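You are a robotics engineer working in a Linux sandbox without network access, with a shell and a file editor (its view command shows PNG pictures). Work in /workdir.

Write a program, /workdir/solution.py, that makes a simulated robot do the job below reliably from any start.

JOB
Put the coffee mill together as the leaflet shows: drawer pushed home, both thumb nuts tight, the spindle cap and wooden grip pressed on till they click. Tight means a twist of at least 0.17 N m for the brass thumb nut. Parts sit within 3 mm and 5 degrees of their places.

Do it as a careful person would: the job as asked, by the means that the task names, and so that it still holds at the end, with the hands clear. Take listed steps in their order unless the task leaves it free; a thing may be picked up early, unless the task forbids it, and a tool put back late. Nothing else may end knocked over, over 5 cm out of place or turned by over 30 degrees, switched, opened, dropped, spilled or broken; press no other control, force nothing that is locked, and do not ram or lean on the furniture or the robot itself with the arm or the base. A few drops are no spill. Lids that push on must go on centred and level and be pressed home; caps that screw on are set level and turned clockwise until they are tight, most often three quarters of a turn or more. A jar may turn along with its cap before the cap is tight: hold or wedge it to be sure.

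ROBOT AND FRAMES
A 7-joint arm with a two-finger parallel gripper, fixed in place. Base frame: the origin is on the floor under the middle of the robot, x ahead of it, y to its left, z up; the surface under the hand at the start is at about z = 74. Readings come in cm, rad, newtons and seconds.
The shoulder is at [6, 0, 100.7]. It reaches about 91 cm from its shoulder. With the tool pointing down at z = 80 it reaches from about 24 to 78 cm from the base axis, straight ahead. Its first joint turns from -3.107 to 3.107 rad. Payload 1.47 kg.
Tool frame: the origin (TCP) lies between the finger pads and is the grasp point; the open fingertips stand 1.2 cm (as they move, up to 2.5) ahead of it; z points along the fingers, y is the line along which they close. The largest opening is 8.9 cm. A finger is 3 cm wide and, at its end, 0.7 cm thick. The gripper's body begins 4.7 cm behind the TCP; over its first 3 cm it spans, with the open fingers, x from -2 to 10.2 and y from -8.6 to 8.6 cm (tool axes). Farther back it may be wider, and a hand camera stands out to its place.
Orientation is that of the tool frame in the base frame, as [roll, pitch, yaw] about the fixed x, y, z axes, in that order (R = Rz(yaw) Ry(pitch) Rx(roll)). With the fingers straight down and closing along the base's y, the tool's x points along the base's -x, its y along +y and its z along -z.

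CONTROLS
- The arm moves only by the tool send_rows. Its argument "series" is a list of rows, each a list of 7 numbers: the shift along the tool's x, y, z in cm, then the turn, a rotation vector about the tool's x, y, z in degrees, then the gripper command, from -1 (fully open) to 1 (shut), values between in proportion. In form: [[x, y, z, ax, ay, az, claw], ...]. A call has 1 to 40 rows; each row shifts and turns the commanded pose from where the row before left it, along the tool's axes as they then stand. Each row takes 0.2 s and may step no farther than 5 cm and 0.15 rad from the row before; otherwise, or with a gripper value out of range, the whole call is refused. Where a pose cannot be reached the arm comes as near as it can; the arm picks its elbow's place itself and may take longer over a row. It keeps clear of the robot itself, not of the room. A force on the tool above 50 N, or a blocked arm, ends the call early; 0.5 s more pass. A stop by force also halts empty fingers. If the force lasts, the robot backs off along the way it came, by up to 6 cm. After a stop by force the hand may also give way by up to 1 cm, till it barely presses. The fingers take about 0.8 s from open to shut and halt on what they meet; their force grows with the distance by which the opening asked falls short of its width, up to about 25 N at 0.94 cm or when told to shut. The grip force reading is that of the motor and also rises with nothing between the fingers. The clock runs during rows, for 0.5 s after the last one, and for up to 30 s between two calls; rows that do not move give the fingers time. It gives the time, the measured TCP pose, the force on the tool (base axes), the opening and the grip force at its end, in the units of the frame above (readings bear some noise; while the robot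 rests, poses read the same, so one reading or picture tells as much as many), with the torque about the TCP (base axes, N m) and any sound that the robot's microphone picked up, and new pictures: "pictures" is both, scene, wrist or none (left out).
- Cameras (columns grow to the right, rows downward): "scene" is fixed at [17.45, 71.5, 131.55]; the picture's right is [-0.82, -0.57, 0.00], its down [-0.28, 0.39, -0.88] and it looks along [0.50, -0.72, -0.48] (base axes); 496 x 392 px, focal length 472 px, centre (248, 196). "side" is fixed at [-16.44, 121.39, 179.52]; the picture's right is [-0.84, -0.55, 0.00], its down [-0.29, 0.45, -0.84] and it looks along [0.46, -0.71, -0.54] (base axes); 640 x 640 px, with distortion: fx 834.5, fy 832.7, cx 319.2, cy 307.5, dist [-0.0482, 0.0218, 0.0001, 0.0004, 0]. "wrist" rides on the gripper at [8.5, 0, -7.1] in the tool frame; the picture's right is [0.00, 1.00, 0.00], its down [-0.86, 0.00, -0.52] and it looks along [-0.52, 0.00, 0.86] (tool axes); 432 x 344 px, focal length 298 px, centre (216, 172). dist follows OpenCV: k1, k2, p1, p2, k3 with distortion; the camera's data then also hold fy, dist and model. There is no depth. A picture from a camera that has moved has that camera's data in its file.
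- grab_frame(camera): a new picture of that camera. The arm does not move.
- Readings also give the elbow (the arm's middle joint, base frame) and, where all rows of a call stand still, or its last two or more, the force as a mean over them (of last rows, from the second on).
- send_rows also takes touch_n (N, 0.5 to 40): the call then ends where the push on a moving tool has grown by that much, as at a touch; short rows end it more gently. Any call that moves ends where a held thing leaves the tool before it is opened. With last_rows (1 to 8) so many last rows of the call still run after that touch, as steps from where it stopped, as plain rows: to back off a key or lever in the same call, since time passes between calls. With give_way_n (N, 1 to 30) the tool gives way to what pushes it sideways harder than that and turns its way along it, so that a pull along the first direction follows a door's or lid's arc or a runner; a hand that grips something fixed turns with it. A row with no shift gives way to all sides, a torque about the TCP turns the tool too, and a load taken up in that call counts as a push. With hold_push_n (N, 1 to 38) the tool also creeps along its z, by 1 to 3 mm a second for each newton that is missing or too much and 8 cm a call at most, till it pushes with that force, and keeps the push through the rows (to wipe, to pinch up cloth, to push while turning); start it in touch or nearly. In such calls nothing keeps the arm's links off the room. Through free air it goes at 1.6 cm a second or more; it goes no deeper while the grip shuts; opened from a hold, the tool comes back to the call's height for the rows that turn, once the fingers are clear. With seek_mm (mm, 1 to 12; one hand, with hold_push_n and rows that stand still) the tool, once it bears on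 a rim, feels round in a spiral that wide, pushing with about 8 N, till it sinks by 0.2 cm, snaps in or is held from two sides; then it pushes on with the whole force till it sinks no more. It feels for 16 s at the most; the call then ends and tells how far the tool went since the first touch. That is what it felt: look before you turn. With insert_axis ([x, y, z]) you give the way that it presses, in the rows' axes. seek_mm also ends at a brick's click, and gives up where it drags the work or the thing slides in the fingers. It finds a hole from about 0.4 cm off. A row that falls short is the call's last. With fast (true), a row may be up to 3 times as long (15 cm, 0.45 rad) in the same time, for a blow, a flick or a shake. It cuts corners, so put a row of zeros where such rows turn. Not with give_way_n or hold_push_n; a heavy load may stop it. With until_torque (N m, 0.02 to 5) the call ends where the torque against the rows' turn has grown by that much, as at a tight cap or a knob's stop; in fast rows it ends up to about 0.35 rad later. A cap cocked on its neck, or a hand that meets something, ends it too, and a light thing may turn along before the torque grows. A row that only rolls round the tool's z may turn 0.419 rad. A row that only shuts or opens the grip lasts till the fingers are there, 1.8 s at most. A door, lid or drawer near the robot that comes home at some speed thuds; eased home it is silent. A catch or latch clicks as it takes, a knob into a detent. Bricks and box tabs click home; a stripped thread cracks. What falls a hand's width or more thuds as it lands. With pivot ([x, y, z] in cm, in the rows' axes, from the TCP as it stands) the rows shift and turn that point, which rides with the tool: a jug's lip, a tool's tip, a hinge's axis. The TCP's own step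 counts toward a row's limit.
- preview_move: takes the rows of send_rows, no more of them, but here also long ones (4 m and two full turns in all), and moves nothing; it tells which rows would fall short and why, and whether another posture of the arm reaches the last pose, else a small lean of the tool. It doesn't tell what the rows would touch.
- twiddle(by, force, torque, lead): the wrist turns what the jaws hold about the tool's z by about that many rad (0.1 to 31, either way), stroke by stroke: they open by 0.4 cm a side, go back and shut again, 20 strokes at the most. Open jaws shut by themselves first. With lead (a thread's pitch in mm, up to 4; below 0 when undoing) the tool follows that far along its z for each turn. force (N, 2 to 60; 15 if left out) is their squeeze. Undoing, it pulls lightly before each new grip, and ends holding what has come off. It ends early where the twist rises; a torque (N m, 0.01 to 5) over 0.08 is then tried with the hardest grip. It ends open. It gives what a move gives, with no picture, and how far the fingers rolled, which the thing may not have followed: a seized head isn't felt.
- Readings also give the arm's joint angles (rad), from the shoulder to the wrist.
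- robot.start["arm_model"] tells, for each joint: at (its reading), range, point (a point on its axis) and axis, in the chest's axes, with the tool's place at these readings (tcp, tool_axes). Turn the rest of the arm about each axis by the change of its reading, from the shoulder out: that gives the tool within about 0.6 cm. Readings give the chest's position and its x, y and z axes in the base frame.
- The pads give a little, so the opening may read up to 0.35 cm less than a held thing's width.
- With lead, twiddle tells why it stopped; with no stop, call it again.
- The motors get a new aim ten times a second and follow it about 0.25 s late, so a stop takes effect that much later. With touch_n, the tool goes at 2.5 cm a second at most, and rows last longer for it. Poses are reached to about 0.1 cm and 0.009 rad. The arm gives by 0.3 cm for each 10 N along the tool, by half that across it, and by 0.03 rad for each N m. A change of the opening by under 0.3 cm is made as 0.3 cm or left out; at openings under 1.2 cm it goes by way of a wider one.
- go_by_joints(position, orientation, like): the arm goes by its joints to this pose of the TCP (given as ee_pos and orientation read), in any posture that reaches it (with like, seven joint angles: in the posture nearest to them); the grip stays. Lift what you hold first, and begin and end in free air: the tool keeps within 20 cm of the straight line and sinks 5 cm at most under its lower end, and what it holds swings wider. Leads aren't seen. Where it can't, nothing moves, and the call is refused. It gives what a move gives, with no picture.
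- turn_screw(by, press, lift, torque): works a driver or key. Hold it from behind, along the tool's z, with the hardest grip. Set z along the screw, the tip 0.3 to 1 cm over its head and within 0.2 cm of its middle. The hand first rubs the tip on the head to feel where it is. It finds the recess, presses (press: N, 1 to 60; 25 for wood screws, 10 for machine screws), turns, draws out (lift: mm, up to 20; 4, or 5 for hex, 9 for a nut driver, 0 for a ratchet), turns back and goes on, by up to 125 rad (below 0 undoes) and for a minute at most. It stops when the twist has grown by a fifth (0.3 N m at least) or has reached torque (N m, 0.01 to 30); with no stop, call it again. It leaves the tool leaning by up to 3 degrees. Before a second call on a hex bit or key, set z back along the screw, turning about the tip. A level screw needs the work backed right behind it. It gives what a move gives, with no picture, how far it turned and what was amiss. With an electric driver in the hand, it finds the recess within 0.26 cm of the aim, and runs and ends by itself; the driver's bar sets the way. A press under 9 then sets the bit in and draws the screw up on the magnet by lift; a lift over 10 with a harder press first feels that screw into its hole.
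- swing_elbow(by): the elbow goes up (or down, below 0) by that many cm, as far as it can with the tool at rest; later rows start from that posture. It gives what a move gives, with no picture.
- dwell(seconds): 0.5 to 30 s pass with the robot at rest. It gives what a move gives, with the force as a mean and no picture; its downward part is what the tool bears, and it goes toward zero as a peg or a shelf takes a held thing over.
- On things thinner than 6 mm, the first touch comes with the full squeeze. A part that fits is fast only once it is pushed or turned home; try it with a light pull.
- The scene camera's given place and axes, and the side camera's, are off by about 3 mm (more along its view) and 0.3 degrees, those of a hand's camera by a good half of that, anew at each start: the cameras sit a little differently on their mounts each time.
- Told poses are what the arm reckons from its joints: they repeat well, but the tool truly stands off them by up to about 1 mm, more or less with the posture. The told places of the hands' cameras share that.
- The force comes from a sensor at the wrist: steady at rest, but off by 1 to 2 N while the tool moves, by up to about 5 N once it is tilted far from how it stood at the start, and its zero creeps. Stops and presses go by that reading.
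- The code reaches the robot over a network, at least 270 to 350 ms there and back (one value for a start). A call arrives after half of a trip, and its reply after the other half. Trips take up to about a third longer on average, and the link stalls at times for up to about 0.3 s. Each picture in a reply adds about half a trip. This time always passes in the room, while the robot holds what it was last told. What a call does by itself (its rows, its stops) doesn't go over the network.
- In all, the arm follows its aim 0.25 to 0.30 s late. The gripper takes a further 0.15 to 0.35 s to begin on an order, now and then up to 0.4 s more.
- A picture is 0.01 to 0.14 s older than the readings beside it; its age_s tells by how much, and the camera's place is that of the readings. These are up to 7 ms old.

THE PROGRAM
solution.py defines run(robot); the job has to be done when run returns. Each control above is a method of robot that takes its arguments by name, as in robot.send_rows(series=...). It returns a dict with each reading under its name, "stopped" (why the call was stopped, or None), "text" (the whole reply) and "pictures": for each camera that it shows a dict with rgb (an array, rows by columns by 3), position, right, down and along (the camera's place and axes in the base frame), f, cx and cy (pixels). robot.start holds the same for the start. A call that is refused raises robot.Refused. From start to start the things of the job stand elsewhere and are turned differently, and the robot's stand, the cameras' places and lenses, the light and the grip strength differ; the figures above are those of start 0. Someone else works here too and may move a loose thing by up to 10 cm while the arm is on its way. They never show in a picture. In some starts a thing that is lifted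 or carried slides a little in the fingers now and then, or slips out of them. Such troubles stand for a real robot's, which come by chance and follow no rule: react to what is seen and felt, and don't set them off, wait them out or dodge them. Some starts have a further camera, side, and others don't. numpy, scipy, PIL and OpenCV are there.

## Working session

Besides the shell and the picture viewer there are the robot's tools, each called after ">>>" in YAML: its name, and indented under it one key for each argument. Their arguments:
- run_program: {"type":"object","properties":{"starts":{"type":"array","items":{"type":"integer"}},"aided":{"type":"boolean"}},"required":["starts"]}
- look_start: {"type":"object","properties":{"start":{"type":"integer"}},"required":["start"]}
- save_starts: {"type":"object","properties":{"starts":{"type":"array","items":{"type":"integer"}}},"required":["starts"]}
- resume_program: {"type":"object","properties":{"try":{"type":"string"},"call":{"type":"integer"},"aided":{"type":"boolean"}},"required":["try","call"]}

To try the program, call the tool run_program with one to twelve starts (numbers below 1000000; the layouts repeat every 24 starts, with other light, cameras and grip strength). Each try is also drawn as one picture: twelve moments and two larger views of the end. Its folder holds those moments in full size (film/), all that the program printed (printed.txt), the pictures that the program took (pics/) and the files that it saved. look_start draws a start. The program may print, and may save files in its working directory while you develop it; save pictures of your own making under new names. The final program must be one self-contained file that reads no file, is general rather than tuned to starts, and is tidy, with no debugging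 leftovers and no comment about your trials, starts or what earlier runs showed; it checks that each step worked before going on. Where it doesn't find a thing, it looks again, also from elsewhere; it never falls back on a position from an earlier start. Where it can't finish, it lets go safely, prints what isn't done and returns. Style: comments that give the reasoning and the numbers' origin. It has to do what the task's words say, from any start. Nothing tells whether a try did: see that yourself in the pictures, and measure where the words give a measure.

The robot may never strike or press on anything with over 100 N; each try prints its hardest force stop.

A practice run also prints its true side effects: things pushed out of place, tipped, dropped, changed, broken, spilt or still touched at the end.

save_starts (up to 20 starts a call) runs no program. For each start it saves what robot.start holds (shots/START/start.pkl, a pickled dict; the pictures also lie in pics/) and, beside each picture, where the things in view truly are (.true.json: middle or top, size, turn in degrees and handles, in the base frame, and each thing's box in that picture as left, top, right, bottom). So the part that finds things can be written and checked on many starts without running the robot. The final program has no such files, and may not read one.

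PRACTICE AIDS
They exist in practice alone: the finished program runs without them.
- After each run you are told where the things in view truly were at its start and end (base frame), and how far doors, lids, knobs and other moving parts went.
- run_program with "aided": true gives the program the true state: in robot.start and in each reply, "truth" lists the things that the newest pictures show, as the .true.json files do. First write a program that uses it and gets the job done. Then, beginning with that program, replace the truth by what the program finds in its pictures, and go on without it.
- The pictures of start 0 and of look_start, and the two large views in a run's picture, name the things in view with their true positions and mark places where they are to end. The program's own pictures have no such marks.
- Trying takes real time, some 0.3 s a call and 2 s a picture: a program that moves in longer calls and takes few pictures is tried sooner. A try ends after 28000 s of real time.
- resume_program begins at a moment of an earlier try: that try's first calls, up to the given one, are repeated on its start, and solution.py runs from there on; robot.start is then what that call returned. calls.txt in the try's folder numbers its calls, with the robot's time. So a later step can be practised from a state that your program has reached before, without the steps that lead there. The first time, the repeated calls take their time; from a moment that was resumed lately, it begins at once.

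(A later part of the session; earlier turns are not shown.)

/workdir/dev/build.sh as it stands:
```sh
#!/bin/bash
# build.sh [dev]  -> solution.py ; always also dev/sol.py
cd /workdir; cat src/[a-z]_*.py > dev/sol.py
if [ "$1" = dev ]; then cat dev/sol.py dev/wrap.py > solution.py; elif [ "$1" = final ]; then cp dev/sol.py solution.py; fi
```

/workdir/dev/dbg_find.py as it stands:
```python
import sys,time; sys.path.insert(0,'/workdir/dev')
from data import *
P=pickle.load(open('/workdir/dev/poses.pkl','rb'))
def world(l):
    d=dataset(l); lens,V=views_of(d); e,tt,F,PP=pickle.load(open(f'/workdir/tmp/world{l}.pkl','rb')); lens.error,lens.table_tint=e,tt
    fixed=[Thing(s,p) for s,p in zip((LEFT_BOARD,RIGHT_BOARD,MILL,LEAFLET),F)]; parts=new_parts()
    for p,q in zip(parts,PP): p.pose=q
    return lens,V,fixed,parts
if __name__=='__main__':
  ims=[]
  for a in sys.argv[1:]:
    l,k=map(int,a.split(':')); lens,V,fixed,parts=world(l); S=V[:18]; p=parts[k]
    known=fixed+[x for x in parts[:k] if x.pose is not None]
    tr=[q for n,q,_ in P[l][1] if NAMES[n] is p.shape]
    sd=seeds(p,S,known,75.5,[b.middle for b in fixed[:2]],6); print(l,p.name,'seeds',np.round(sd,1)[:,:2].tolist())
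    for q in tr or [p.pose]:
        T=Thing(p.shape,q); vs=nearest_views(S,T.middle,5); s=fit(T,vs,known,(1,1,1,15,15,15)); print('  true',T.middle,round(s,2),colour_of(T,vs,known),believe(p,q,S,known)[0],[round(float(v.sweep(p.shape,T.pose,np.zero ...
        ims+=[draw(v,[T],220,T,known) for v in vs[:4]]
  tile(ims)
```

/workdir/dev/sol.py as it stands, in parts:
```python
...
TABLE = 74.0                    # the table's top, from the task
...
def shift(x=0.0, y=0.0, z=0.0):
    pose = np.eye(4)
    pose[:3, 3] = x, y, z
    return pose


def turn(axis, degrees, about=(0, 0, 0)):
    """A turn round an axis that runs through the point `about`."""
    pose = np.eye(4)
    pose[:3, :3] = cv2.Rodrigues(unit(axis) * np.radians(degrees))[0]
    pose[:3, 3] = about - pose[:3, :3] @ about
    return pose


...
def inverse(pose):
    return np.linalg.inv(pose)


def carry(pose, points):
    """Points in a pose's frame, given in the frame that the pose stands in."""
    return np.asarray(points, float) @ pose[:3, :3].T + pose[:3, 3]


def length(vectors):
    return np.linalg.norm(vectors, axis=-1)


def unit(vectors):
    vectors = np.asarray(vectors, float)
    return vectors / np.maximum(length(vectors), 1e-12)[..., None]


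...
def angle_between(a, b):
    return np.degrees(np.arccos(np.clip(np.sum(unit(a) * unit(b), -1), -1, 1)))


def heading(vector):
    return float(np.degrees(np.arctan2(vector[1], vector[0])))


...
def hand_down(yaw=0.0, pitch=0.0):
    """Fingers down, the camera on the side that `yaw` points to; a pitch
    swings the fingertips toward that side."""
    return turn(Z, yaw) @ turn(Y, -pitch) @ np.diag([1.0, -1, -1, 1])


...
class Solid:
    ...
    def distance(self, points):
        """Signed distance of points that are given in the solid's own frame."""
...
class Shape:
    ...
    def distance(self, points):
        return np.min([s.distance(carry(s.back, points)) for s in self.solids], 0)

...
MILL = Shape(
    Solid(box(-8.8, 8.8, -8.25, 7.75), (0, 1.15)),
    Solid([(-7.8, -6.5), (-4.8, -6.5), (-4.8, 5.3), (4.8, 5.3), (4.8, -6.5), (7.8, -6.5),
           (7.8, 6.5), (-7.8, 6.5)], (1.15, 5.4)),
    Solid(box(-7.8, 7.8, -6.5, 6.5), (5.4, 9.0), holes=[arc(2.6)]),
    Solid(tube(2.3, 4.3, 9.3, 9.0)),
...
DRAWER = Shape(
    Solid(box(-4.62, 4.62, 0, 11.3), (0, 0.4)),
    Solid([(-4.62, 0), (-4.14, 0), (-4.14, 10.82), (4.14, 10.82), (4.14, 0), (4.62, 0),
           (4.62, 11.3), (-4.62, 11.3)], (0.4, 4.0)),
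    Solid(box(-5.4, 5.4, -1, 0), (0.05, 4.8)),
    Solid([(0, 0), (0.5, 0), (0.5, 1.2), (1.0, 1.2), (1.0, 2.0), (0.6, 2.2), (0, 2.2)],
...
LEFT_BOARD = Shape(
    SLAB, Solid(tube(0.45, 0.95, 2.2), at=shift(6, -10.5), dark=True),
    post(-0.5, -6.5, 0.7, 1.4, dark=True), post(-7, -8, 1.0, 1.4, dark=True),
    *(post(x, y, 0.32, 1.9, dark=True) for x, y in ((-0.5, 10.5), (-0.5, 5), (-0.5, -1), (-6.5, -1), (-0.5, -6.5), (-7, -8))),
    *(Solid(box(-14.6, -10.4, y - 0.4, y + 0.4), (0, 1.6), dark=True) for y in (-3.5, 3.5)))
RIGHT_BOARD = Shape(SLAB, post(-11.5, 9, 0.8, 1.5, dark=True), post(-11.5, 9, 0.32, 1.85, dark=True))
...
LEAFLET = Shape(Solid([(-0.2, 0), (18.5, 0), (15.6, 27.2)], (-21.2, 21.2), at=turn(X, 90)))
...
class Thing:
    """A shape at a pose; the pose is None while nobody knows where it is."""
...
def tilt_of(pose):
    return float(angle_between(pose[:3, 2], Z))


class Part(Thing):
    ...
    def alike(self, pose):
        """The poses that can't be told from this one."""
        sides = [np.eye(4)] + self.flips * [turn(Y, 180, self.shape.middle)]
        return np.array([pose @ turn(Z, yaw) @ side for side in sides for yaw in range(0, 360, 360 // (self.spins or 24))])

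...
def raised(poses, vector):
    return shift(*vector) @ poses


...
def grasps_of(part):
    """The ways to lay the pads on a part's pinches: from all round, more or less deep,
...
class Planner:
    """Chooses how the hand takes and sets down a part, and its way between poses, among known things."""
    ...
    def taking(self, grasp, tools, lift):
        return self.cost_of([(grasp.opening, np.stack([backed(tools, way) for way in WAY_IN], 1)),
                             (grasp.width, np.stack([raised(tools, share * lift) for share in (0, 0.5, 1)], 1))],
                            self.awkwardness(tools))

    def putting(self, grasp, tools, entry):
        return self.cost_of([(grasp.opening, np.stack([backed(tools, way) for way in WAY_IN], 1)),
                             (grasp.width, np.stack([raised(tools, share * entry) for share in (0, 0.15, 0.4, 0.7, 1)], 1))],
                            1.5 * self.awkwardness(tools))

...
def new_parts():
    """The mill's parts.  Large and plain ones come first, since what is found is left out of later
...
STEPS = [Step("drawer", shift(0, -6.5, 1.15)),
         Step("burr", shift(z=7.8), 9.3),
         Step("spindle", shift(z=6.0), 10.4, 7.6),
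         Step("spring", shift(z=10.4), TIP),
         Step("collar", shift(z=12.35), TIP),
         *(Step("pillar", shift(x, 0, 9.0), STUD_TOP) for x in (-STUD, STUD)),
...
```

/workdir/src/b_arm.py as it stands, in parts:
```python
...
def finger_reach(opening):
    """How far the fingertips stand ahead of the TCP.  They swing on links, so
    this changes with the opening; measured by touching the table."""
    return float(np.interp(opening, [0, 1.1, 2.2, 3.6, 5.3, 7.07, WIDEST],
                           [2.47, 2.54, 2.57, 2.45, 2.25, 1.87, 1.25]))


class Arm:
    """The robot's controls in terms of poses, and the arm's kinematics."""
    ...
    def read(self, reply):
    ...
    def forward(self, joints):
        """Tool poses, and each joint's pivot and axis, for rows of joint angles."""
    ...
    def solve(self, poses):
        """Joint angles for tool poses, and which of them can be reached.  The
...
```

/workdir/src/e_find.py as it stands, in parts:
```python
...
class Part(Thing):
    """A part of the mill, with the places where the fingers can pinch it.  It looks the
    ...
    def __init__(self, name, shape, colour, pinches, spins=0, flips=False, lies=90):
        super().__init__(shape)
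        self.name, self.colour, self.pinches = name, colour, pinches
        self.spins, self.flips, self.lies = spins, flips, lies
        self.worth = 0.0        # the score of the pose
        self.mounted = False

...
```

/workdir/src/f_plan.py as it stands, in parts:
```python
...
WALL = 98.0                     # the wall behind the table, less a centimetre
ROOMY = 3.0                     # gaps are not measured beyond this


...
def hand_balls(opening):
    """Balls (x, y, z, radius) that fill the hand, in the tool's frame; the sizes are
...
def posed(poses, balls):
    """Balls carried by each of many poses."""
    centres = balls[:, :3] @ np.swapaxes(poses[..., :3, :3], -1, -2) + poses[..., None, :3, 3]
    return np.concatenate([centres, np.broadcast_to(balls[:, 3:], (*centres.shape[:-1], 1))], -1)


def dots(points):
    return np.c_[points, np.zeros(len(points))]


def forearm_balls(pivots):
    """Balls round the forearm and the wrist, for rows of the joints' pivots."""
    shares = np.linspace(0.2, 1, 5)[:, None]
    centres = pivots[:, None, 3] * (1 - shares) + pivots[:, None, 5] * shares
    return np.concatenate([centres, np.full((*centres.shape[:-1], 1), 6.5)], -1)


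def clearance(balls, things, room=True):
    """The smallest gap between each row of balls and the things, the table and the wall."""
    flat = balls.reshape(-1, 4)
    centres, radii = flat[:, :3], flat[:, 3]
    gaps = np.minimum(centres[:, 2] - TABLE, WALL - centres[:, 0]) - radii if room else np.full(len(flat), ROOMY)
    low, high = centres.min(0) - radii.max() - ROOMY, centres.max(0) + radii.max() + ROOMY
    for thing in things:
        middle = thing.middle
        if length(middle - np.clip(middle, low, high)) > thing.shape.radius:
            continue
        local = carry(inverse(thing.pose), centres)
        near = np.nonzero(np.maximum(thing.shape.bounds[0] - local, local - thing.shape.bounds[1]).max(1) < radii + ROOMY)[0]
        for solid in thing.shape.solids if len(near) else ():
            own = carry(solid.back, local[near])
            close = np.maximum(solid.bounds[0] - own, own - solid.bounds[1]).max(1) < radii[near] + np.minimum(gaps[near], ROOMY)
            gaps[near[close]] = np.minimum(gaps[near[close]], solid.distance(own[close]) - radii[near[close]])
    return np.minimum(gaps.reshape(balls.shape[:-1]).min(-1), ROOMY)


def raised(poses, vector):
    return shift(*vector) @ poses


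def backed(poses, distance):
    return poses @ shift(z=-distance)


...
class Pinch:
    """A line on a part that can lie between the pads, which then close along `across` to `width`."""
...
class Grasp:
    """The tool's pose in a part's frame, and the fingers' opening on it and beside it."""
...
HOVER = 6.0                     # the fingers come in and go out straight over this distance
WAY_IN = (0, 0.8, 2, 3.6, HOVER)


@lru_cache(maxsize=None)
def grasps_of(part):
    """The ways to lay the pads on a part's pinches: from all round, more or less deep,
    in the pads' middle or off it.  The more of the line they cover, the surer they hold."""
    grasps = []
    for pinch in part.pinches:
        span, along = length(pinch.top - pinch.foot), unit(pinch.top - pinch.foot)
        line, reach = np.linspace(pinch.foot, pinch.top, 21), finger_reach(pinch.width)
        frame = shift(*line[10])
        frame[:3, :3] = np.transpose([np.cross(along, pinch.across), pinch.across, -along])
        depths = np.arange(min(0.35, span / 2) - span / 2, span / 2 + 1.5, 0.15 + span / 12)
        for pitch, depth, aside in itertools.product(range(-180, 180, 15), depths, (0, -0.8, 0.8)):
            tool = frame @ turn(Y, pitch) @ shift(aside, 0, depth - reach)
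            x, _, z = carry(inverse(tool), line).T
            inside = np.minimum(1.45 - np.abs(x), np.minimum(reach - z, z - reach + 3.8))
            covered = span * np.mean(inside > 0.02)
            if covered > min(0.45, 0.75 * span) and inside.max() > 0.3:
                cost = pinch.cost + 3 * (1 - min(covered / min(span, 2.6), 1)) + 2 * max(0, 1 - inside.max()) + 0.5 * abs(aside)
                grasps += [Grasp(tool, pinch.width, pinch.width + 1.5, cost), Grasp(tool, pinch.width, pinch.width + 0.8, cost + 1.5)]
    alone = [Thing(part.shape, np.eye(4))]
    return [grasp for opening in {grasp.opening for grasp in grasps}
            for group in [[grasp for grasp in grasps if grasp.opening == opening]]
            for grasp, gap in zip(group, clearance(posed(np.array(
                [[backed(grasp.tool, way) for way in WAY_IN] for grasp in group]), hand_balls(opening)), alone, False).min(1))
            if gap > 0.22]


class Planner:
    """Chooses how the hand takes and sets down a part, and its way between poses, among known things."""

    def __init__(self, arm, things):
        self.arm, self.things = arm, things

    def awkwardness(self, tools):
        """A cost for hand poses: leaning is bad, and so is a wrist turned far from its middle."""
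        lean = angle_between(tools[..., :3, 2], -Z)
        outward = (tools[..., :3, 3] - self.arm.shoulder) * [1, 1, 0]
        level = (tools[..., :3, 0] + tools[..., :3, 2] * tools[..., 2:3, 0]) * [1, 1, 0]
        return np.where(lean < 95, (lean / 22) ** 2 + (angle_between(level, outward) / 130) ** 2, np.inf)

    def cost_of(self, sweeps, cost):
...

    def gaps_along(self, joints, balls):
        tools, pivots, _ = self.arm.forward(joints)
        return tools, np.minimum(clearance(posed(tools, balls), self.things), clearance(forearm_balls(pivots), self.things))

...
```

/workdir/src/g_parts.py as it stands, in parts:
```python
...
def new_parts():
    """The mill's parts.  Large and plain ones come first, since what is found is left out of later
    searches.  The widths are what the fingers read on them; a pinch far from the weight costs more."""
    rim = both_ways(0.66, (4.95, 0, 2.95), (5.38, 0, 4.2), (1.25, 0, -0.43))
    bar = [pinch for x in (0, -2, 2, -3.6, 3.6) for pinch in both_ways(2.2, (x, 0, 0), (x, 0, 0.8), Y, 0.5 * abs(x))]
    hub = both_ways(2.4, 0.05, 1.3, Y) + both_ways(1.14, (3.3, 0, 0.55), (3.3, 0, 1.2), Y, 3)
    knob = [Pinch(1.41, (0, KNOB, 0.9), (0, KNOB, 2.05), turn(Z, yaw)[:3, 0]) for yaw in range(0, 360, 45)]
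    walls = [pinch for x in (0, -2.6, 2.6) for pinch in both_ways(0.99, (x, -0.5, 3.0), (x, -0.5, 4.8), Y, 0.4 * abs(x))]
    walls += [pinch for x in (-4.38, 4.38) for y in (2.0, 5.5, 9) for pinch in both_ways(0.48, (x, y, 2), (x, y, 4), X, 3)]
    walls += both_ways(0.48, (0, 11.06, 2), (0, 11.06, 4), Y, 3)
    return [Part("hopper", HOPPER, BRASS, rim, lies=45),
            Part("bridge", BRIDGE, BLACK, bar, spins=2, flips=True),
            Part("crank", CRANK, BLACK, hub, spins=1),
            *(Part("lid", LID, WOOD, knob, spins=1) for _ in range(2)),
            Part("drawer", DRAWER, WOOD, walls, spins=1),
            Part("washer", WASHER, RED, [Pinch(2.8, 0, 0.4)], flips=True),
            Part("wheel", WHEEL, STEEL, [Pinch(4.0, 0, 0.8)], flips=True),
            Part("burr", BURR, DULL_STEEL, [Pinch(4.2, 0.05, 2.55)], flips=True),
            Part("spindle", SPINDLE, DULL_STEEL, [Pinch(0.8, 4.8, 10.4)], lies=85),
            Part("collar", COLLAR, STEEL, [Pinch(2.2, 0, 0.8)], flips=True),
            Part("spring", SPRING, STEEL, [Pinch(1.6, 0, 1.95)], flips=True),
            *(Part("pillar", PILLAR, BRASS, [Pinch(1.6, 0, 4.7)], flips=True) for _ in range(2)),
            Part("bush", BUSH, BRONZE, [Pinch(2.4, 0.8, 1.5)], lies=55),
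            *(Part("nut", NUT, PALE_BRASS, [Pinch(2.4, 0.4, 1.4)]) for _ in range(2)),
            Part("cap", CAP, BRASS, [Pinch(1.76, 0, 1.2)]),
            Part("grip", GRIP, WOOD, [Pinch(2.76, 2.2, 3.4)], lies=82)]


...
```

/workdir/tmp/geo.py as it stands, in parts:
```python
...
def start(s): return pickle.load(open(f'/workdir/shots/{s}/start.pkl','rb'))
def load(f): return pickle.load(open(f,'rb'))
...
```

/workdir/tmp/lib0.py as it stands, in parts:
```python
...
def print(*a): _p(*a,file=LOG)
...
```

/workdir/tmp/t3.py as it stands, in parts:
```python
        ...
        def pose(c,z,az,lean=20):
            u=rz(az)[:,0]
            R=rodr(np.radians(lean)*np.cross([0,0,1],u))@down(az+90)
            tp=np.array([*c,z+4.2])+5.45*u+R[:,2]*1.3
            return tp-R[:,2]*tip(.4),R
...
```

```bash
cd /workdir/dev; export OMP_NUM_THREADS=1 OPENBLAS_NUM_THREADS=1; cat > /tmp/d1.py <<'E'
import sys,time; sys.path.insert(0,'/workdir/dev')
from dbg_find import *
import geo
class R: start=geo.start(0)
arm=Arm(R)
l=13
d=pickle.load(open(f'/workdir/tmp/world{l}.pkl','rb')); fixed=[Thing(s,p) for s,p in zip((LEFT_BOARD,RIGHT_BOARD,MILL,LEAFLET),d[2])]
parts=new_parts()
for p,q in zip(parts,d[3]): p.pose=q; t=time.time(); print(p.name,len(grasps_of(p)),round(time.time()-t,2))
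mill=fixed[2]; mill.pose=shift(56,(fixed[0].pose[1,3]+fixed[1].pose[1,3])/2,74)@turn(Z,-90)
p=parts[5]; P=Planner(arm,fixed+[x for x in parts if x is not p])
goal=mill.pose@STEPS[0].seat@shift(0,-4.5,0); entry=mill.pose[:3,1]*-8.5
G=[g for g in grasps_of(p) if angle_between(g.tool[:3,2],-Z)<1 and g.width>.9]
for g in G[:12]:
    T=goal@g.tool
    print(g.tool[:3,3],g.opening,P.taking(g,p.alike(p.pose)@g.tool,3*Z),P.putting(g,T[None],entry),arm.solve([T,raised(T,entry)]))
print(arm.limits)
E
python /tmp/d1.py
```

```text
hopper 330 0.39
bridge 8648 1.83
crank 3372 0.91
lid 322 2.28
lid 322 3.14
drawer 3562 10.2
washer 1236 0.18
wheel 1116 0.16
burr 1292 0.19
spindle 722 0.22
collar 1116 0.15
spring 1176 0.17
pillar 1152 0.17
pillar 1152 0.16
bush 1116 0.14
nut 1252 0.16
nut 1252 0.16
cap 1240 0.16
grip 1236 0.16
[ 0.   -0.5   6.68] 1.79 [inf] [1.05] (array([[-0.16,  0.  ,  0.  ,  2.53,  0.  ,  0.62, -1.73],
       [-0.2 , -0.27,  0.  ,  2.81,  0.  ,  0.6 , -1.77]]), array([ True,  True]))
[ 0.8  -0.5   6.68] 1.79 [inf] [1.08] (array([[-0.18,  0.  ,  0.  ,  2.52,  0.  ,  0.62, -1.75],
       [-0.23, -0.26,  0.  ,  2.8 ,  0.  ,  0.6 , -1.8 ]]), array([ True,  True]))
[-0.8  -0.5   6.68] 1.79 [inf] [1.03] (array([[-0.14, -0.  ,  0.  ,  2.53,  0.  ,  0.61, -1.71],
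       [-0.18, -0.28,  0.  ,  2.81,  0.  ,  0.6 , -1.75]]), array([ True,  True]))
[ 0.   -0.5   6.38] 1.79 [inf] [1.08] (array([[-0.16,  0.01,  0.  ,  2.53,  0.  ,  0.61, -1.73],
       [-0.2 , -0.26,  0.  ,  2.81,  0.  ,  0.59, -1.77]]), array([ True,  True]))
[ 0.8  -0.5   6.38] 1.79 [inf] [1.1] (array([[-0.18,  0.01,  0.  ,  2.52,  0.  ,  0.61, -1.75],
       [-0.23, -0.25,  0.  ,  2.81,  0.  ,  0.59, -1.8 ]]), array([ True,  True]))
[-0.8  -0.5   6.38] 1.79 [inf] [1.06] (array([[-0.14,  0.01,  0.  ,  2.53,  0.  ,  0.61, -1.71],
       [-0.18, -0.27,  0.  ,  2.82,  0.  ,  0.59, -1.75]]), array([ True,  True]))
[ 0.8  -0.5   6.08] 1.79 [inf] [1.12] (array([[-0.18,  0.02,  0.  ,  2.52,  0.  ,  0.6 , -1.75],
       [-0.23, -0.24,  0.  ,  2.81,  0.  ,  0.58, -1.8 ]]), array([ True,  True]))
[-0.8  -0.5   6.08] 1.79 [inf] [1.08] (array([[-0.14,  0.01,  0.  ,  2.53,  0.  ,  0.6 , -1.71],
       [-0.18, -0.26,  0.  ,  2.82,  0.  ,  0.58, -1.75]]), array([ True,  True]))
[ 0.   -0.5   6.68] 1.79 [inf] [0.76] (array([[-0.16,  0.  ,  0.  ,  2.52,  0.  ,  0.62,  1.41],
       [-0.2 , -0.27,  0.  ,  2.81,  0.  ,  0.6 ,  1.37]]), array([ True,  True]))
[-0.8  -0.5   6.68] 1.79 [inf] [0.78] (array([[-0.14, -0.  ,  0.  ,  2.53,  0.  ,  0.62,  1.43],
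       [-0.18, -0.28,  0.  ,  2.81,  0.  ,  0.6 ,  1.39]]), array([ True,  True]))
[ 0.8  -0.5   6.68] 1.79 [inf] [0.75] (array([[-0.18,  0.01,  0.  ,  2.52,  0.  ,  0.62,  1.39],
       [-0.23, -0.26,  0.  ,  2.8 ,  0.  ,  0.6 ,  1.34]]), array([ True,  True]))
[ 0.   -0.5   6.38] 1.79 [inf] [0.78] (array([[-0.16,  0.01,  0.  ,  2.53,  0.  ,  0.61,  1.41],
       [-0.2 , -0.26,  0.  ,  2.81,  0.  ,  0.59,  1.37]]), array([ True,  True]))
[[-3.05  3.05]
 [-2.02  2.06]
 [-3.05  3.05]
 [-0.05  3.16]
 [-3.05  3.05]
 [-1.66  3.11]
 [-3.05  3.05]]
```

```bash
cd /workdir/dev; export OMP_NUM_THREADS=1 OPENBLAS_NUM_THREADS=1; cat > /tmp/d2.py <<'E'
import sys,time; sys.path.insert(0,'/workdir/dev')
from dbg_find import *
for l in range(24):
    d=pickle.load(open(f'/workdir/tmp/world{l}.pkl','rb')); fixed=[Thing(s,p) for s,p in zip((LEFT_BOARD,RIGHT_BOARD,MILL,LEAFLET),d[2])]
    q=d[3][5]; m=carry(q,DRAWER.middle); f=carry(q,[0,-.5,4])
    print(l,'drawer',m,'front',f,'r',length(f[:2]-[6,0]).round(1),'yaw',round(heading(-q[:3,1])),'tilt',round(tilt_of(q)),'leaflet',fixed[3].pose[:2,3],'mill',fixed[2].pose[:2,3],round(heading(fixed[2].pose[:3,0])), 'boards',fixed[0].pose[:2,3],fixed[1].pose[:2,3])
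E
python /tmp/d2.py
```

```text
0 drawer [ 73.34 -54.97  76.96] front [ 77.75 -54.02  78.68] r 89.8 yaw 14 tilt 5 leaflet [ 85.5  -41.25] mill [70.63 -8.73] -91 boards [68.54 16.08] [ 68.6  -37.95]
1 drawer [ 68.81 -43.07  76.91] front [ 68.65 -47.66  78.37] r 78.7 yaw -92 tilt 2 leaflet [ 80.19 -30.88] mill [67.36 -2.95] 87 boards [63.5  26.16] [ 63.59 -27.88]
2 drawer [ 69.84 -43.35  77.23] front [ 74.33 -42.67  78.87] r 80.6 yaw 9 tilt 1 leaflet [ 85.22 -36.02] mill [70.78 -8.37] -90 boards [68.61 21.04] [ 68.62 -33.02]
3 drawer [ 58.17 -48.42  76.97] front [ 53.66 -49.26  78.46] r 68.5 yaw -171 tilt 6 leaflet [ 80.21 -36.23] mill [68.15 -5.17] 90 boards [63.5  21.07] [ 63.61 -32.93]
4 drawer [ 64.13 -54.28  77.23] front [ 68.23 -52.33  78.86] r 81.3 yaw 25 tilt 0 leaflet [ 80.49 -45.96] mill [ 59.04 -15.18] 173 boards [63.51 11.1 ] [ 63.59 -42.96]
5 drawer [ 64.07 -40.67  77.26] front [ 66.22 -44.67  78.87] r 75.0 yaw -62 tilt 0 leaflet [ 80.13 -30.97] mill [65.14 -1.15] -161 boards [63.48 26.03] [ 63.53 -27.97]
6 drawer [ 68.33 -59.85  76.96] front [ 71.78 -57.01  78.77] r 87.1 yaw 40 tilt 4 leaflet [ 80.2  -45.93] mill [ 64.77 -15.97] -31 boards [63.54 11.1 ] [ 63.6  -42.93]
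7 drawer [ 70.11 -51.16  77.38] front [ 65.66 -52.2   78.94] r 79.3 yaw -167 tilt 1 leaflet [ 80.16 -40.96] mill [70.87 -9.65] -177 boards [63.52 16.1 ] [ 63.56 -37.96]
8 drawer [ 64.87 -55.35  77.18] front [ 65.74 -59.81  78.78] r 84.5 yaw -79 tilt 0 leaflet [ 80.1  -46.28] mill [ 70.5  -16.99] -90 boards [63.4  10.99] [ 63.2  -43.58]
9 drawer [ 70.27 -46.25  77.14] front [ 65.69 -46.26  78.65] r 75.5 yaw -180 tilt 1 leaflet [ 80.26 -41.23] mill [ 63.58 -12.63] 170 boards [63.46 16.04] [ 63.36 -39.13]
10 drawer [ 69.36 -49.3   77.03] front [ 72.39 -52.81  78.38] r 84.8 yaw -48 tilt 4 leaflet [ 80.09 -36.09] mill [67.77 -5.96] -90 boards [63.53 21.05] [ 63.19 -33.39]
11 drawer [ 63.12 -38.68  77.24] front [ 58.56 -38.71  78.8 ] r 65.3 yaw -180 tilt 1 leaflet [ 80.12 -36.27] mill [72.93 -3.64] 5 boards [63.52 21.08] [ 63.52 -32.97]
12 drawer [ 60.77 -51.02  77.25] front [ 61.06 -55.54  78.9 ] r 78.2 yaw -86 tilt 1 leaflet [ 80.18 -46.02] mill [ 58.88 -14.97] -77 boards [63.53 11.05] [ 63.58 -43.02]
13 drawer [ 70.52 -39.62  77.19] front [ 75.06 -40.    78.78] r 79.8 yaw -5 tilt 0 leaflet [ 79.98 -36.47] mill [68.84 -6.59] -93 boards [63.53 20.83] [ 63.38 -33.17]
14 drawer [ 68.33 -58.25  77.05] front [ 69.39 -62.81  78.22] r 89.2 yaw -76 tilt 6 leaflet [ 80.16 -46.28] mill [ 63.37 -15.21] 176 boards [63.51 11.04] [ 63.56 -42.98]
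15 drawer [ 68.43 -35.86  77.16] front [ 64.16 -34.24  78.73] r 67.5 yaw 159 tilt 1 leaflet [ 85.2  -25.93] mill [70.38  3.02] -98 boards [68.55 31.1 ] [ 68.6  -22.93]
16 drawer [ 66.16 -33.69  77.3 ] front [ 63.17 -37.14  78.88] r 68.2 yaw -131 tilt 0 leaflet [ 80.13 -26.08] mill [67.82  3.95] -90 boards [63.62 30.98] [ 63.53 -23.08]
17 drawer [ 68.61 -52.85  77.19] front [ 73.12 -52.34  78.84] r 85.1 yaw 6 tilt 1 leaflet [ 80.13 -45.95] mill [ 67.05 -17.33] 89 boards [63.45 11.08] [ 63.53 -42.95]
18 drawer [ 70.41 -50.17  77.13] front [ 65.84 -50.17  78.69] r 78.1 yaw -180 tilt 1 leaflet [ 80.08 -45.99] mill [ 65.02 -15.17] -159 boards [63.45 11.03] [ 63.48 -42.99]
19 drawer [ 69.74 -31.89  77.2 ] front [ 65.24 -32.61  78.78] r 67.6 yaw -171 tilt 0 leaflet [ 80.1  -25.94] mill [59.79  4.14] -93 boards [63.46 31.1 ] [ 63.5  -22.94]
20 drawer [ 69.18 -31.2   77.18] front [ 64.62 -31.1   78.76] r 66.4 yaw 179 tilt 0 leaflet [ 79.96 -25.95] mill [65.37  6.64] -12 boards [63.45 31.07] [ 62.46 -23.85]
21 drawer [ 69.83 -45.29  77.25] front [ 68.21 -49.56  78.82] r 79.5 yaw -111 tilt 1 leaflet [ 80.02 -36.35] mill [68.39 -4.31] -88 boards [63.47 20.95] [ 63.42 -33.05]
22 drawer [ 61.91 -49.27  76.97] front [ 58.12 -46.87  78.75] r 70.1 yaw 146 tilt 4 leaflet [ 80.1  -35.87] mill [67.89 -6.13] -91 boards [63.42 21.13] [ 63.5  -32.87]
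23 drawer [ 65.55 -36.21  77.18] front [ 70.1  -35.99  78.77] r 73.5 yaw 6 tilt 9 leaflet [ 79.99 -25.81] mill [65.06  4.29] 16 boards [63.38 31.08] [ 62.49 -22.51]
```

```bash
cd /workdir/dev; export OMP_NUM_THREADS=1 OPENBLAS_NUM_THREADS=1; cat > /tmp/d3.py <<'E'
import sys,time; sys.path.insert(0,'/workdir/dev')
from dbg_find import *
import geo
class R: start=geo.start(0)
arm=Arm(R); rng=np.random.default_rng(0)
P=np.array([shift(6+rng.uniform(20,105),0,rng.uniform(76,105))@turn(Z,rng.uniform(0,360))@turn(Y,rng.uniform(0,75))@hand_down(rng.uniform(0,360)) for _ in range(8000)])
q,ok=arm.solve(P)
for L in (18,22,25,27,29,32):
    d=length(P[:,:3,3]-L*P[:,:3,2]-arm.shoulder); far=d>45
    print(L,d[ok].max().round(1),np.percentile(d[ok],[0,1,99]),np.percentile(d[~ok&far],[5,10,20]),(d[~ok]>d[ok].max()).mean(),(d[~ok]<d[ok].min()).mean(), (d[~ok&far]<d[ok].max()).sum())
E
python /tmp/d3.py
```

```text
18 74.2 [21.04 25.09 72.31] [65.47 70.67 75.44] 0.7120816520294327 0.04794683123664847 600
22 72.4 [22.73 26.   70.93] [67.71 72.19 75.7 ] 0.7640636126275813 0.06788511749347259 377
25 72.0 [21.62 26.66 70.95] [69.21 72.63 76.1 ] 0.7861381438404937 0.058390695466413484 282
27 72.3 [21.08 26.98 71.48] [69.61 72.93 76.42] 0.7859007832898173 0.05554236885829575 279
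29 73.1 [20.23 26.87 72.19] [69.53 73.5  76.82] 0.7740327557559934 0.04960835509138381 323
32 75.0 [17.36 26.06 73.65] [68.19 73.76 77.66] 0.7457868502254925 0.03323047709470686 440
```

```bash
cd /workdir; export OMP_NUM_THREADS=1 OPENBLAS_NUM_THREADS=1; python - <<'E'
s=open('src/f_plan.py').read()
a=s.index('@lru_cache(maxsize=None)\ndef grasps_of'); b=s.index('    def gaps_along')
new='''@lru_cache(maxsize=None)
def grasps_on(shape, pinches):
    """The ways to lay the pads on a shape's pinches: from all round, more or less deep,
    in the pads' middle or off it.  The more of the line they cover, the surer they hold."""
    grasps, alone = [], [Thing(shape, np.eye(4))]
    for pinch in pinches:
        span, along = length(pinch.top - pinch.foot), unit(pinch.top - pinch.foot)
        line, reach = np.linspace(pinch.foot, pinch.top, 21), finger_reach(pinch.width)
        frame = shift(*line[10])
        frame[:3, :3] = np.transpose([np.cross(along, pinch.across), pinch.across, -along])
        depths = np.r_[span / 2 - 0.1, np.arange(min(0.35, span / 2) - span / 2, span / 2 + 1.3, 0.2 + span / 10)]
        ways = np.array(list(itertools.product(depths, (0, -0.8, 0.8) if len(pinches) < 4 else (0,))))
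        tools = np.array([frame @ turn(Y, pitch) for pitch in range(-180, 180, 15)])[:, None] @ np.array(
            [shift(aside, 0, depth - reach) for depth, aside in ways])
        x, _, z, _ = np.moveaxis(posed(inverse(tools), dots(line)), -1, 0)
        inside = np.minimum(1.45 - np.abs(x), np.minimum(reach - z, z - reach + 3.8))
        covered, deepest = span * np.mean(inside > 0.02, -1), inside.max(-1)
        costs = (pinch.cost + 3 * (1 - np.minimum(covered / min(span, 2.6), 1))
                 + 2 * np.maximum(0, 1 - deepest) + 0.5 * np.abs(ways[:, 1]))
        holds = (covered > min(0.45, 0.6 * span)) & (deepest > 0.28)
        for room, cramped in ((1.5, 0), (0.8, 1.5)):
            gaps = clearance(posed(ways_in(tools[holds]), hand_balls(pinch.width + room)), alone, False, 0.3).min(1)
            grasps += [Grasp(tool, pinch.width, pinch.width + room, cost + cramped)
                       for tool, cost, gap in zip(tools[holds], costs[holds], gaps) if gap > 0.22]
    return grasps


class Planner:
    """Chooses how the hand takes and sets down a part, and its way between poses, among known things."""

    def __init__(self, arm, things):
        self.arm, self.things = arm, things

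    def awkwardness(self, tools):
        """A cost for hand poses: leaning is bad, and so is a wrist turned far from its middle.  The arm's
        kinematics keep the point 25 cm behind the TCP between 21 and 72 cm from the shoulder."""
        lean = angle_between(tools[..., :3, 2], -Z)
        outward = (tools[..., :3, 3] - self.arm.shoulder) * [1, 1, 0]
        level = (tools[..., :3, 0] + tools[..., :3, 2] * tools[..., 2:3, 0]) * [1, 1, 0]
        stretch = length(tools[..., :3, 3] - 25 * tools[..., :3, 2] - self.arm.shoulder)
        return np.where((lean < 95) & (stretch > 21) & (stretch < 72),
                        (lean / 22) ** 2 + (angle_between(level, outward) / 130) ** 2, np.inf)

    def crowding(self, poses, opening):
        """A cost for the smallest gap round the hand along each row of poses."""
        gaps = clearance(posed(poses, hand_balls(opening)), self.things, limit=1.5).min(1)
        return np.where(gaps > 0.06, 0.35 / np.maximum(gaps, 0.06) - 0.35 / 1.5, np.inf)

    def stretching(self, poses):
        """A cost for the arm's posture along each row of poses."""
        joints, reached = self.arm.solve(poses)
        reached &= clearance(forearm_balls(self.arm.forward(joints)[1]), self.things, limit=1.1) > 1
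        joints = joints.reshape(len(poses), -1, 7)
        # Straight rows would flip the wrist where its middle joint passes through zero.
        smooth = (np.ptp(joints, axis=1).max(1) < 1.0) & (np.abs(joints[..., 5]).min(1) > 0.22)
        cost = np.maximum(0, 0.9 - joints[..., 3].min(1)) + np.maximum(0, np.abs(joints[..., 6]).max(1) - 2.7)
        return np.where(reached.reshape(len(poses), -1).all(1) & smooth, 6 * cost, np.inf)

    def cheapest(self, grasp, tools, costs, way, most=np.inf):
        """Of some places where the fingers could take or leave a part, the best: its cost and its number.
        The open hand comes or goes along its axis, and the closed one along `way`."""
        numbers = np.nonzero(costs < most)[0]
        if len(numbers):
            numbers = numbers[np.argsort(rough := costs[numbers] + self.crowding(tools[numbers, None], grasp.opening))]
            numbers = numbers[:min(6, np.sum(rough < most))]
        if not len(numbers):
            return np.inf, None
        coming = ways_in(tools[numbers])
        going = np.stack([raised(tools[numbers], share * way) for share in (0, 0.15, 0.4, 0.7, 1)], 1)
        costs = costs[numbers] + np.maximum(self.crowding(coming, grasp.opening), self.crowding(going, grasp.width))
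        left = costs < most
        if left.any():
            costs[left] += self.stretching(np.stack([coming[left, 0], coming[left, -1], going[left, -1]], 1))
        return costs.min(), numbers[costs.argmin()]

    def carrying(self, part, lift, goals, entry, extra=0.0, best=24.0):
        """The cheapest grasp that takes a part and brings it to one of the goals: the grasp, the part's
        pose as the grasp takes it, and the goal.  None if all cost more than leaning by 60 degrees."""
        starts, grasps = part.alike(part.pose), grasps_on(part.shape, part.pinches)
        tools = np.array([grasp.tool for grasp in grasps])[:, None]
        tips = np.array([[[x, 0, finger_reach(grasp.width), 1] for x in (-1.5, 1.5)] for grasp in grasps])
        takes, puts = (np.where(np.einsum("pk,gkj,gtj->gpt", poses[:, 2], tools[:, 0], tips).min(2) > TABLE + 0.05,
                                weight * self.awkwardness(poses @ tools) + more, np.inf)
                       for poses, weight, more in ((starts, 1, 0), (goals, 1.5, extra)))
        bounds = [grasp.cost for grasp in grasps] + takes.min(1) + puts.min(1)
        choice = None
        for number in np.argsort(bounds):
            grasp, most = grasps[number], best - 0.15 - 0.02 * best     # a small gain isn't worth the search
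            if bounds[number] >= most:
                break
            put, goal = self.cheapest(grasp, goals @ grasp.tool, puts[number], entry, most - grasp.cost - takes[number].min())
            take, start = self.cheapest(grasp, starts @ grasp.tool, takes[number], lift, most - grasp.cost - put)
            if grasp.cost + take + put < best:
                best, choice = grasp.cost + take + put, (grasp, starts[start], goals[goal])
        self.cost = best  #D
        return choice

'''
s=s[:a]+new+s[b:]
s=s.replace('''WAY_IN = (0, 0.8, 2, 3.6, HOVER)
''','''

def ways_in(tools):
    return np.stack([backed(tools, way) for way in (0, 0.8, 2, 3.6, HOVER)], -3)
''')
a=s.index('def clearance'); b=s.index('def raised')
s=s[:a]+'''def clearance(balls, things, room=True, limit=3.0):
    """The smallest gap, up to a limit, between each row of balls and the things, the table and the wall."""
    flat = balls.reshape(-1, 4)
    centres, radii = flat[:, :3], flat[:, 3]
    gaps = np.full(len(flat), limit)
    if room:
        gaps = np.minimum(gaps, np.minimum(centres[:, 2] - TABLE, WALL - centres[:, 0]) - radii)
    low, high = (centres - radii[:, None]).min(0) - limit, (centres + radii[:, None]).max(0) + limit
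    for thing in things:
        middle, half = thing.middle, np.abs(thing.pose[:3, :3]) @ (thing.shape.bounds[1] - thing.shape.middle)
        if (middle - half > high).any() or (middle + half < low).any():
            continue
        near = np.nonzero(centres[:, 2] - radii < middle[2] + half[2] + limit)[0]
        near = near[(np.abs(centres[near, :2] - middle[:2]) - half[:2]).max(1) < radii[near] + limit]
        for solid in thing.shape.solids if len(near) else ():
            own = carry(solid.back @ inverse(thing.pose), centres[near])
            close = np.maximum(solid.bounds[0] - own, own - solid.bounds[1]).max(1) < radii[near] + gaps[near]
            if close.any():
                gaps[near[close]] = np.minimum(gaps[near[close]], solid.distance(own[close]) - radii[near[close]])
    return gaps.reshape(balls.shape[:-1]).min(-1)


'''+s[b:]
s=s.replace("ROOMY = 3.0                     # gaps are not measured beyond this\n","")
open('src/f_plan.py','w').write(s)
s=open('src/e_find.py').read()
s=s.replace("self.name, self.colour, self.pinches = name, colour, pinches","self.name, self.colour, self.pinches = name, colour, tuple(pinches)")
open('src/e_find.py','w').write(s)
s=open('src/g_parts.py').read()
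s=s.replace('''    return [Part("hopper"''','''    pillar, nut = [Pinch(1.6, 0, 4.7)], [Pinch(2.4, 0.4, 1.4)]
    return [Part("hopper"''').replace("BRASS, [Pinch(1.6, 0, 4.7)], flips","BRASS, pillar, flips").replace("PALE_BRASS, [Pinch(2.4, 0.4, 1.4)])","PALE_BRASS, nut)")
open('src/g_parts.py','w').write(s)
E
cat > dev/t_plan.py <<'E'
import sys,time; sys.path.insert(0,'/workdir/dev')
from dbg_find import *
import geo
class R: start=geo.start(0)
arm=Arm(R)
def describe(tool):
    return f"lean{angle_between(tool[:3,2],-Z):.0f} j7={np.degrees(arm.solve(tool)[0][0,6]):.0f}"
for l in map(int,sys.argv[1:]):
    d=pickle.load(open(f'/workdir/tmp/world{l}.pkl','rb')); fixed=[Thing(s,p) for s,p in zip((LEFT_BOARD,RIGHT_BOARD,MILL,LEAFLET),d[2])]
    if 'parts' not in globals():
        parts=new_parts(); t=time.time(); print([len(grasps_on(p.shape,p.pinches)) for p in parts],time.time()-t)
    for p,q in zip(parts,d[3]): p.pose=q; p.mounted=False
    mill=fixed[2]; mill.pose=shift(56,(fixed[0].pose[1,3]+fixed[1].pose[1,3])/2,74)@turn(Z,-90); out=[]; T0=time.time()
    for st in STEPS:
        p=[p for p in parts if p.name==st.name and not p.mounted][0]; t=time.time()
        P=Planner(arm,fixed+[x for x in parts if x is not p])
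        goal=mill.pose@st.seat; entry=(st.gates[0]-st.seat[2,3]+1.2)*Z if st.gates else mill.pose[:3,1]*-8.5
        if st.name=='drawer': goal=goal@shift(0,-4.5,0)
        if st.name=='nut': goal=goal@shift(z=.8)
        G=p.alike(goal); ex=0
        if st.name in('washer','wheel','collar','spring'): ex=np.repeat([0,1.],len(G)); G=np.concatenate([G,raised(G,.5*Z)])
        c=P.carrying(p,3*Z,G,entry,ex)
        if c is None: out.append(f'!!{st.name} {time.time()-t:.1f}s')
        elif len(sys.argv)<4 or P.cost>10 or time.time()-t>3:
            g,a,b=c; out.append(f'{st.name} c{P.cost:.1f} g{g.cost:.1f} o{g.opening-g.width:.1f} '+(f'tipz{carry(g.tool,[0,0,finger_reach(g.width)])} up{carry(b,p.shape.middle)[2]-carry(goal,p.shape.middle)[2]:.1f}' if len(sys.argv)<4 else '')+f' {describe(a@g.tool)} > {describe(b@g.tool)} {time.time()-t:.1f}s')
        p.pose=mill.pose@st.seat; p.mounted=True
    print(l,f'{time.time()-T0:.0f}s',('\n   ' if len(sys.argv)<4 else ' | ').join(out),flush=True)
E
bash dev/build.sh; cd dev; python t_plan.py 13
```

```text
[302, 2592, 976, 80, 80, 1080, 888, 996, 1048, 660, 996, 1064, 1100, 1100, 984, 972, 972, 968, 968] 2.847022771835327
13 7s !!drawer 0.3s
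   burr c3.6 g2.4 o1.5 tipz[-0.    0.    0.85] up0.0 lean1 j7=2 > lean0 j7=-7 0.3s
   spindle c0.0 g0.0 o1.5 tipz[0.   0.   7.77] up0.0 lean0 j7=4 > lean0 j7=-7 0.0s
   spring c5.5 g3.4 o1.5 tipz[0.83 0.   0.99] up0.0 lean14 j7=55 > lean15 j7=-11 1.1s
   collar c2.3 g0.2 o1.5 tipz[ 0.    0.   -0.11] up0.5 lean1 j7=-12 > lean0 j7=-7 0.3s
   pillar c0.7 g0.0 o1.5 tipz[0.   0.   3.03] up0.0 lean1 j7=0 > lean0 j7=-14 0.1s
   pillar c1.8 g0.0 o1.5 tipz[-0.18  0.    1.69] up0.0 lean15 j7=-3 > lean15 j7=-22 0.1s
   hopper c2.0 g0.0 o1.5 tipz[4.94 0.   2.93] up0.0 lean19 j7=-2 > lean19 j7=42 0.0s
   bridge c1.9 g0.2 o1.5 tipz[ 0.    0.   -0.11] up0.0 lean2 j7=-64 > lean0 j7=83 0.1s
   bush c4.3 g1.2 o1.5 tipz[0.   0.   0.88] up0.0 lean2 j7=10 > lean0 j7=83 0.6s
   nut c1.9 g0.6 o1.5 tipz[0.  0.  0.5] up0.0 lean6 j7=-23 > lean0 j7=1 0.1s
   nut c1.4 g0.4 o1.5 tipz[0.   0.   0.45] up0.0 lean1 j7=3 > lean0 j7=0 0.1s
   lid c0.8 g0.4 o1.5 tipz[0.   3.35 1.  ] up0.0 lean2 j7=-24 > lean0 j7=-7 0.0s
   lid c5.0 g2.0 o1.5 tipz[0.   3.37 1.39] up0.0 lean16 j7=152 > lean15 j7=-6 0.0s
   wheel c1.3 g0.2 o1.5 tipz[0.   0.   0.91] up-0.0 lean2 j7=1 > lean0 j7=-7 0.2s
   washer c3.1 g1.1 o1.5 tipz[0.   0.   0.44] up0.5 lean3 j7=-12 > lean0 j7=-7 0.6s
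   crank c3.7 g0.7 o1.5 tipz[0.  0.  0.3] up0.0 lean1 j7=67 > lean0 j7=83 0.1s
   cap c2.9 g0.6 o1.5 tipz[0.   0.   0.21] up0.0 lean1 j7=10 > lean0 j7=-7 0.2s
   grip c15.9 g0.6 o1.5 tipz[0.34 0.   2.6 ] up0.0 lean28 j7=147 > lean60 j7=47 2.3s
```

```bash
cd /workdir/dev; export OMP_NUM_THREADS=1 OPENBLAS_NUM_THREADS=1; (python t_plan.py 0 1 2 3 4 5 6 7 8 9 10 11 > /tmp/p1.txt &  python t_plan.py 12 13 14 15 16 17 18 19 20 21 22 23 > /tmp/p2.txt; wait); cat /tmp/p1.txt /tmp/p2.txt
```

```text
[302, 2592, 976, 80, 80, 1080, 888, 996, 1048, 660, 996, 1064, 1100, 1100, 984, 972, 972, 968, 968] 5.62209153175354
0 10s !!drawer 0.1s | !!lid 0.0s | grip c13.0 g0.8 o1.5  lean45 j7=-11 > lean45 j7=48 1.3s
1 6s grip c20.4 g0.7 o1.5  lean14 j7=11 > lean75 j7=-143 0.5s
2 7s drawer c16.5 g2.9 o1.5  lean45 j7=91 > lean45 j7=-148 0.4s | !!lid 0.0s | grip c12.6 g0.9 o1.5  lean59 j7=-134 > lean30 j7=34 1.2s
3 6s !!grip 1.6s
4 5s !!burr 0.5s | pillar c16.6 g3.3 o1.5  lean45 j7=-127 > lean45 j7=43 0.8s | grip c20.9 g1.3 o1.5  lean16 j7=-1 > lean75 j7=-1 0.6s
5 6s pillar c16.2 g3.3 o1.5  lean57 j7=135 > lean30 j7=15 1.6s | cap c16.0 g3.0 o1.5  lean41 j7=-133 > lean45 j7=-41 0.4s | grip c15.4 g3.0 o1.5  lean63 j7=-6 > lean30 j7=-31 1.0s
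6 6s !!drawer 0.1s | grip c16.1 g2.5 o1.5  lean22 j7=3 > lean60 j7=52 2.5s
7 5s grip c12.0 g1.1 o1.5  lean41 j7=101 > lean45 j7=48 0.8s
8 4s !!drawer 0.1s | !!grip 0.1s
9 4s grip c13.0 g1.1 o1.5  lean44 j7=-105 > lean45 j7=48 0.8s
10 4s !!drawer 0.1s | grip c12.6 g1.1 o1.5  lean44 j7=117 > lean45 j7=49 0.8s
11 6s grip c10.0 g2.1 o1.5  lean47 j7=22 > lean15 j7=-2 2.2s
[302, 2592, 976, 80, 80, 1080, 888, 996, 1048, 660, 996, 1064, 1100, 1100, 984, 972, 972, 968, 968] 4.6592795848846436
12 11s !!grip 1.3s
13 8s !!drawer 0.5s | grip c15.9 g0.6 o1.5  lean28 j7=147 > lean60 j7=47 2.2s
14 7s !!drawer 0.1s
15 7s !!burr 1.0s | grip c13.9 g3.0 o1.5  lean41 j7=24 > lean45 j7=-87 0.9s
16 6s !!burr 0.5s | !!cap 1.5s | grip c13.0 g1.4 o1.5  lean60 j7=10 > lean30 j7=30 0.7s
17 3s !!drawer 0.1s | !!lid 0.0s | !!grip 0.0s
18 4s grip c12.5 g1.1 o1.5  lean43 j7=-102 > lean45 j7=54 0.8s
19 6s grip c15.6 g0.6 o1.5  lean31 j7=76 > lean60 j7=45 2.4s
20 5s grip c13.4 g1.1 o1.5  lean45 j7=-129 > lean45 j7=39 1.0s
21 5s grip c12.6 g1.1 o1.5  lean42 j7=120 > lean45 j7=-44 1.0s
22 5s grip c14.3 g2.9 o0.8  lean60 j7=165 > lean30 j7=34 1.8s
23 7s !!nut 1.0s | grip c15.1 g1.7 o1.5  lean45 j7=62 > lean45 j7=-88 2.1s
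```

```bash
cd /workdir; export OMP_NUM_THREADS=1 OPENBLAS_NUM_THREADS=1; sed -i 's/(0, -0.8, 0.8) if len(pinches) < 4 else (0,))/(0, -0.85, 0.85))/' src/f_plan.py
python - <<'E'
s=open('dev/t_plan.py').read()
s=s.replace("        if c is None: out.append(f'!!{st.name} {time.time()-t:.1f}s')\n","""        if c is None:
            spot=shift(46,np.sign(p.middle[1]-mill.pose[1,3])*25,74); c=P.carrying(p,3*Z,np.array([spot@turn(Z,y) for y in range(0,360,15)]),3*Z,best=40)
            out.append(f'{"!!" if c is None else "aside "}{st.name} {p.middle} t{tilt_of(p.pose):.0f} c{P.cost:.1f} {time.time()-t:.1f}s')
            if c:
                out[-1]+=f' g{c[0].cost:.1f} {describe(c[1]@c[0].tool)} > {describe(c[2]@c[0].tool)}'
                p.pose=c[2]; c=P.carrying(p,3*Z,G,entry,ex); out[-1]+=f' then {P.cost:.1f}'
""").replace("P.cost>10 or","(P.cost>10 and p.name!='grip') or")
open('dev/t_plan.py','w').write(s)
E
bash dev/build.sh; cd dev;  (python t_plan.py 0 2 3 4 6 8 10 > /tmp/p1.txt &  python t_plan.py 12 13 14 15 16 17 23 > /tmp/p2.txt; wait); cat /tmp/p1.txt /tmp/p2.txt
```

```text
[302, 7704, 2782, 288, 288, 3260, 888, 996, 1040, 666, 996, 1056, 1092, 1092, 984, 972, 972, 964, 964] 5.295249938964844
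0 4s aside drawer [ 73.34 -54.97  76.96] t5 c13.2 0.2s g3.0 lean41 j7=69 > lean45 j7=-136 then 2.2
2 4s 
3 4s !!grip [ 59.83 -38.13  76.22] t87 c40.0 0.8s
4 4s aside burr [81.52 22.3  75.28] t1 c4.6 0.5s g1.6 lean16 j7=2 > lean15 j7=61 then 3.8 | pillar c16.6 g3.3 o1.5  lean45 j7=-127 > lean45 j7=43 0.6s
6 6s drawer c15.9 g3.3 o1.5  lean42 j7=19 > lean45 j7=-150 0.1s
8 5s aside drawer [ 64.87 -55.35  77.18] t0 c5.3 0.6s g3.0 lean15 j7=-61 > lean15 j7=-71 then 2.9 | !!grip [ 52.73 -56.27  76.27] t86 c40.0 0.4s
10 4s aside drawer [ 69.36 -49.3   77.03] t4 c5.0 0.4s g3.7 lean12 j7=7 > lean15 j7=-76 then 2.2
[302, 7704, 2782, 288, 288, 3260, 888, 996, 1040, 666, 996, 1056, 1092, 1092, 984, 972, 972, 964, 964] 5.988218307495117
12 6s !!grip [ 76.87 -44.06  76.18] t88 c40.0 1.8s
13 5s aside drawer [ 70.52 -39.62  77.19] t0 c3.0 0.7s g3.0 lean0 j7=-25 > lean0 j7=4 then 2.2
14 3s aside drawer [ 68.33 -58.25  77.05] t6 c7.9 0.2s g3.4 lean25 j7=47 > lean30 j7=-119 then 3.8
15 5s aside burr [84.73 26.84 75.85] t19 c13.5 0.5s g3.4 lean26 j7=19 > lean45 j7=-146 then 3.6
16 6s aside burr [80.23 33.97 75.86] t15 c10.5 0.4s g1.3 lean31 j7=17 > lean45 j7=144 then 3.8 | !!cap [ 47.33 -19.01  74.89] t91 c40.0 1.5s
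17 4s aside drawer [ 68.61 -52.85  77.19] t1 c6.0 0.7s g3.7 lean16 j7=-56 > lean15 j7=-68 then 3.8 | !!grip [ 59.48 -42.82  76.2 ] t87 c40.0 0.3s
23 7s !!nut [58.73 45.98 75.08] t89 c40.0 1.2s
```

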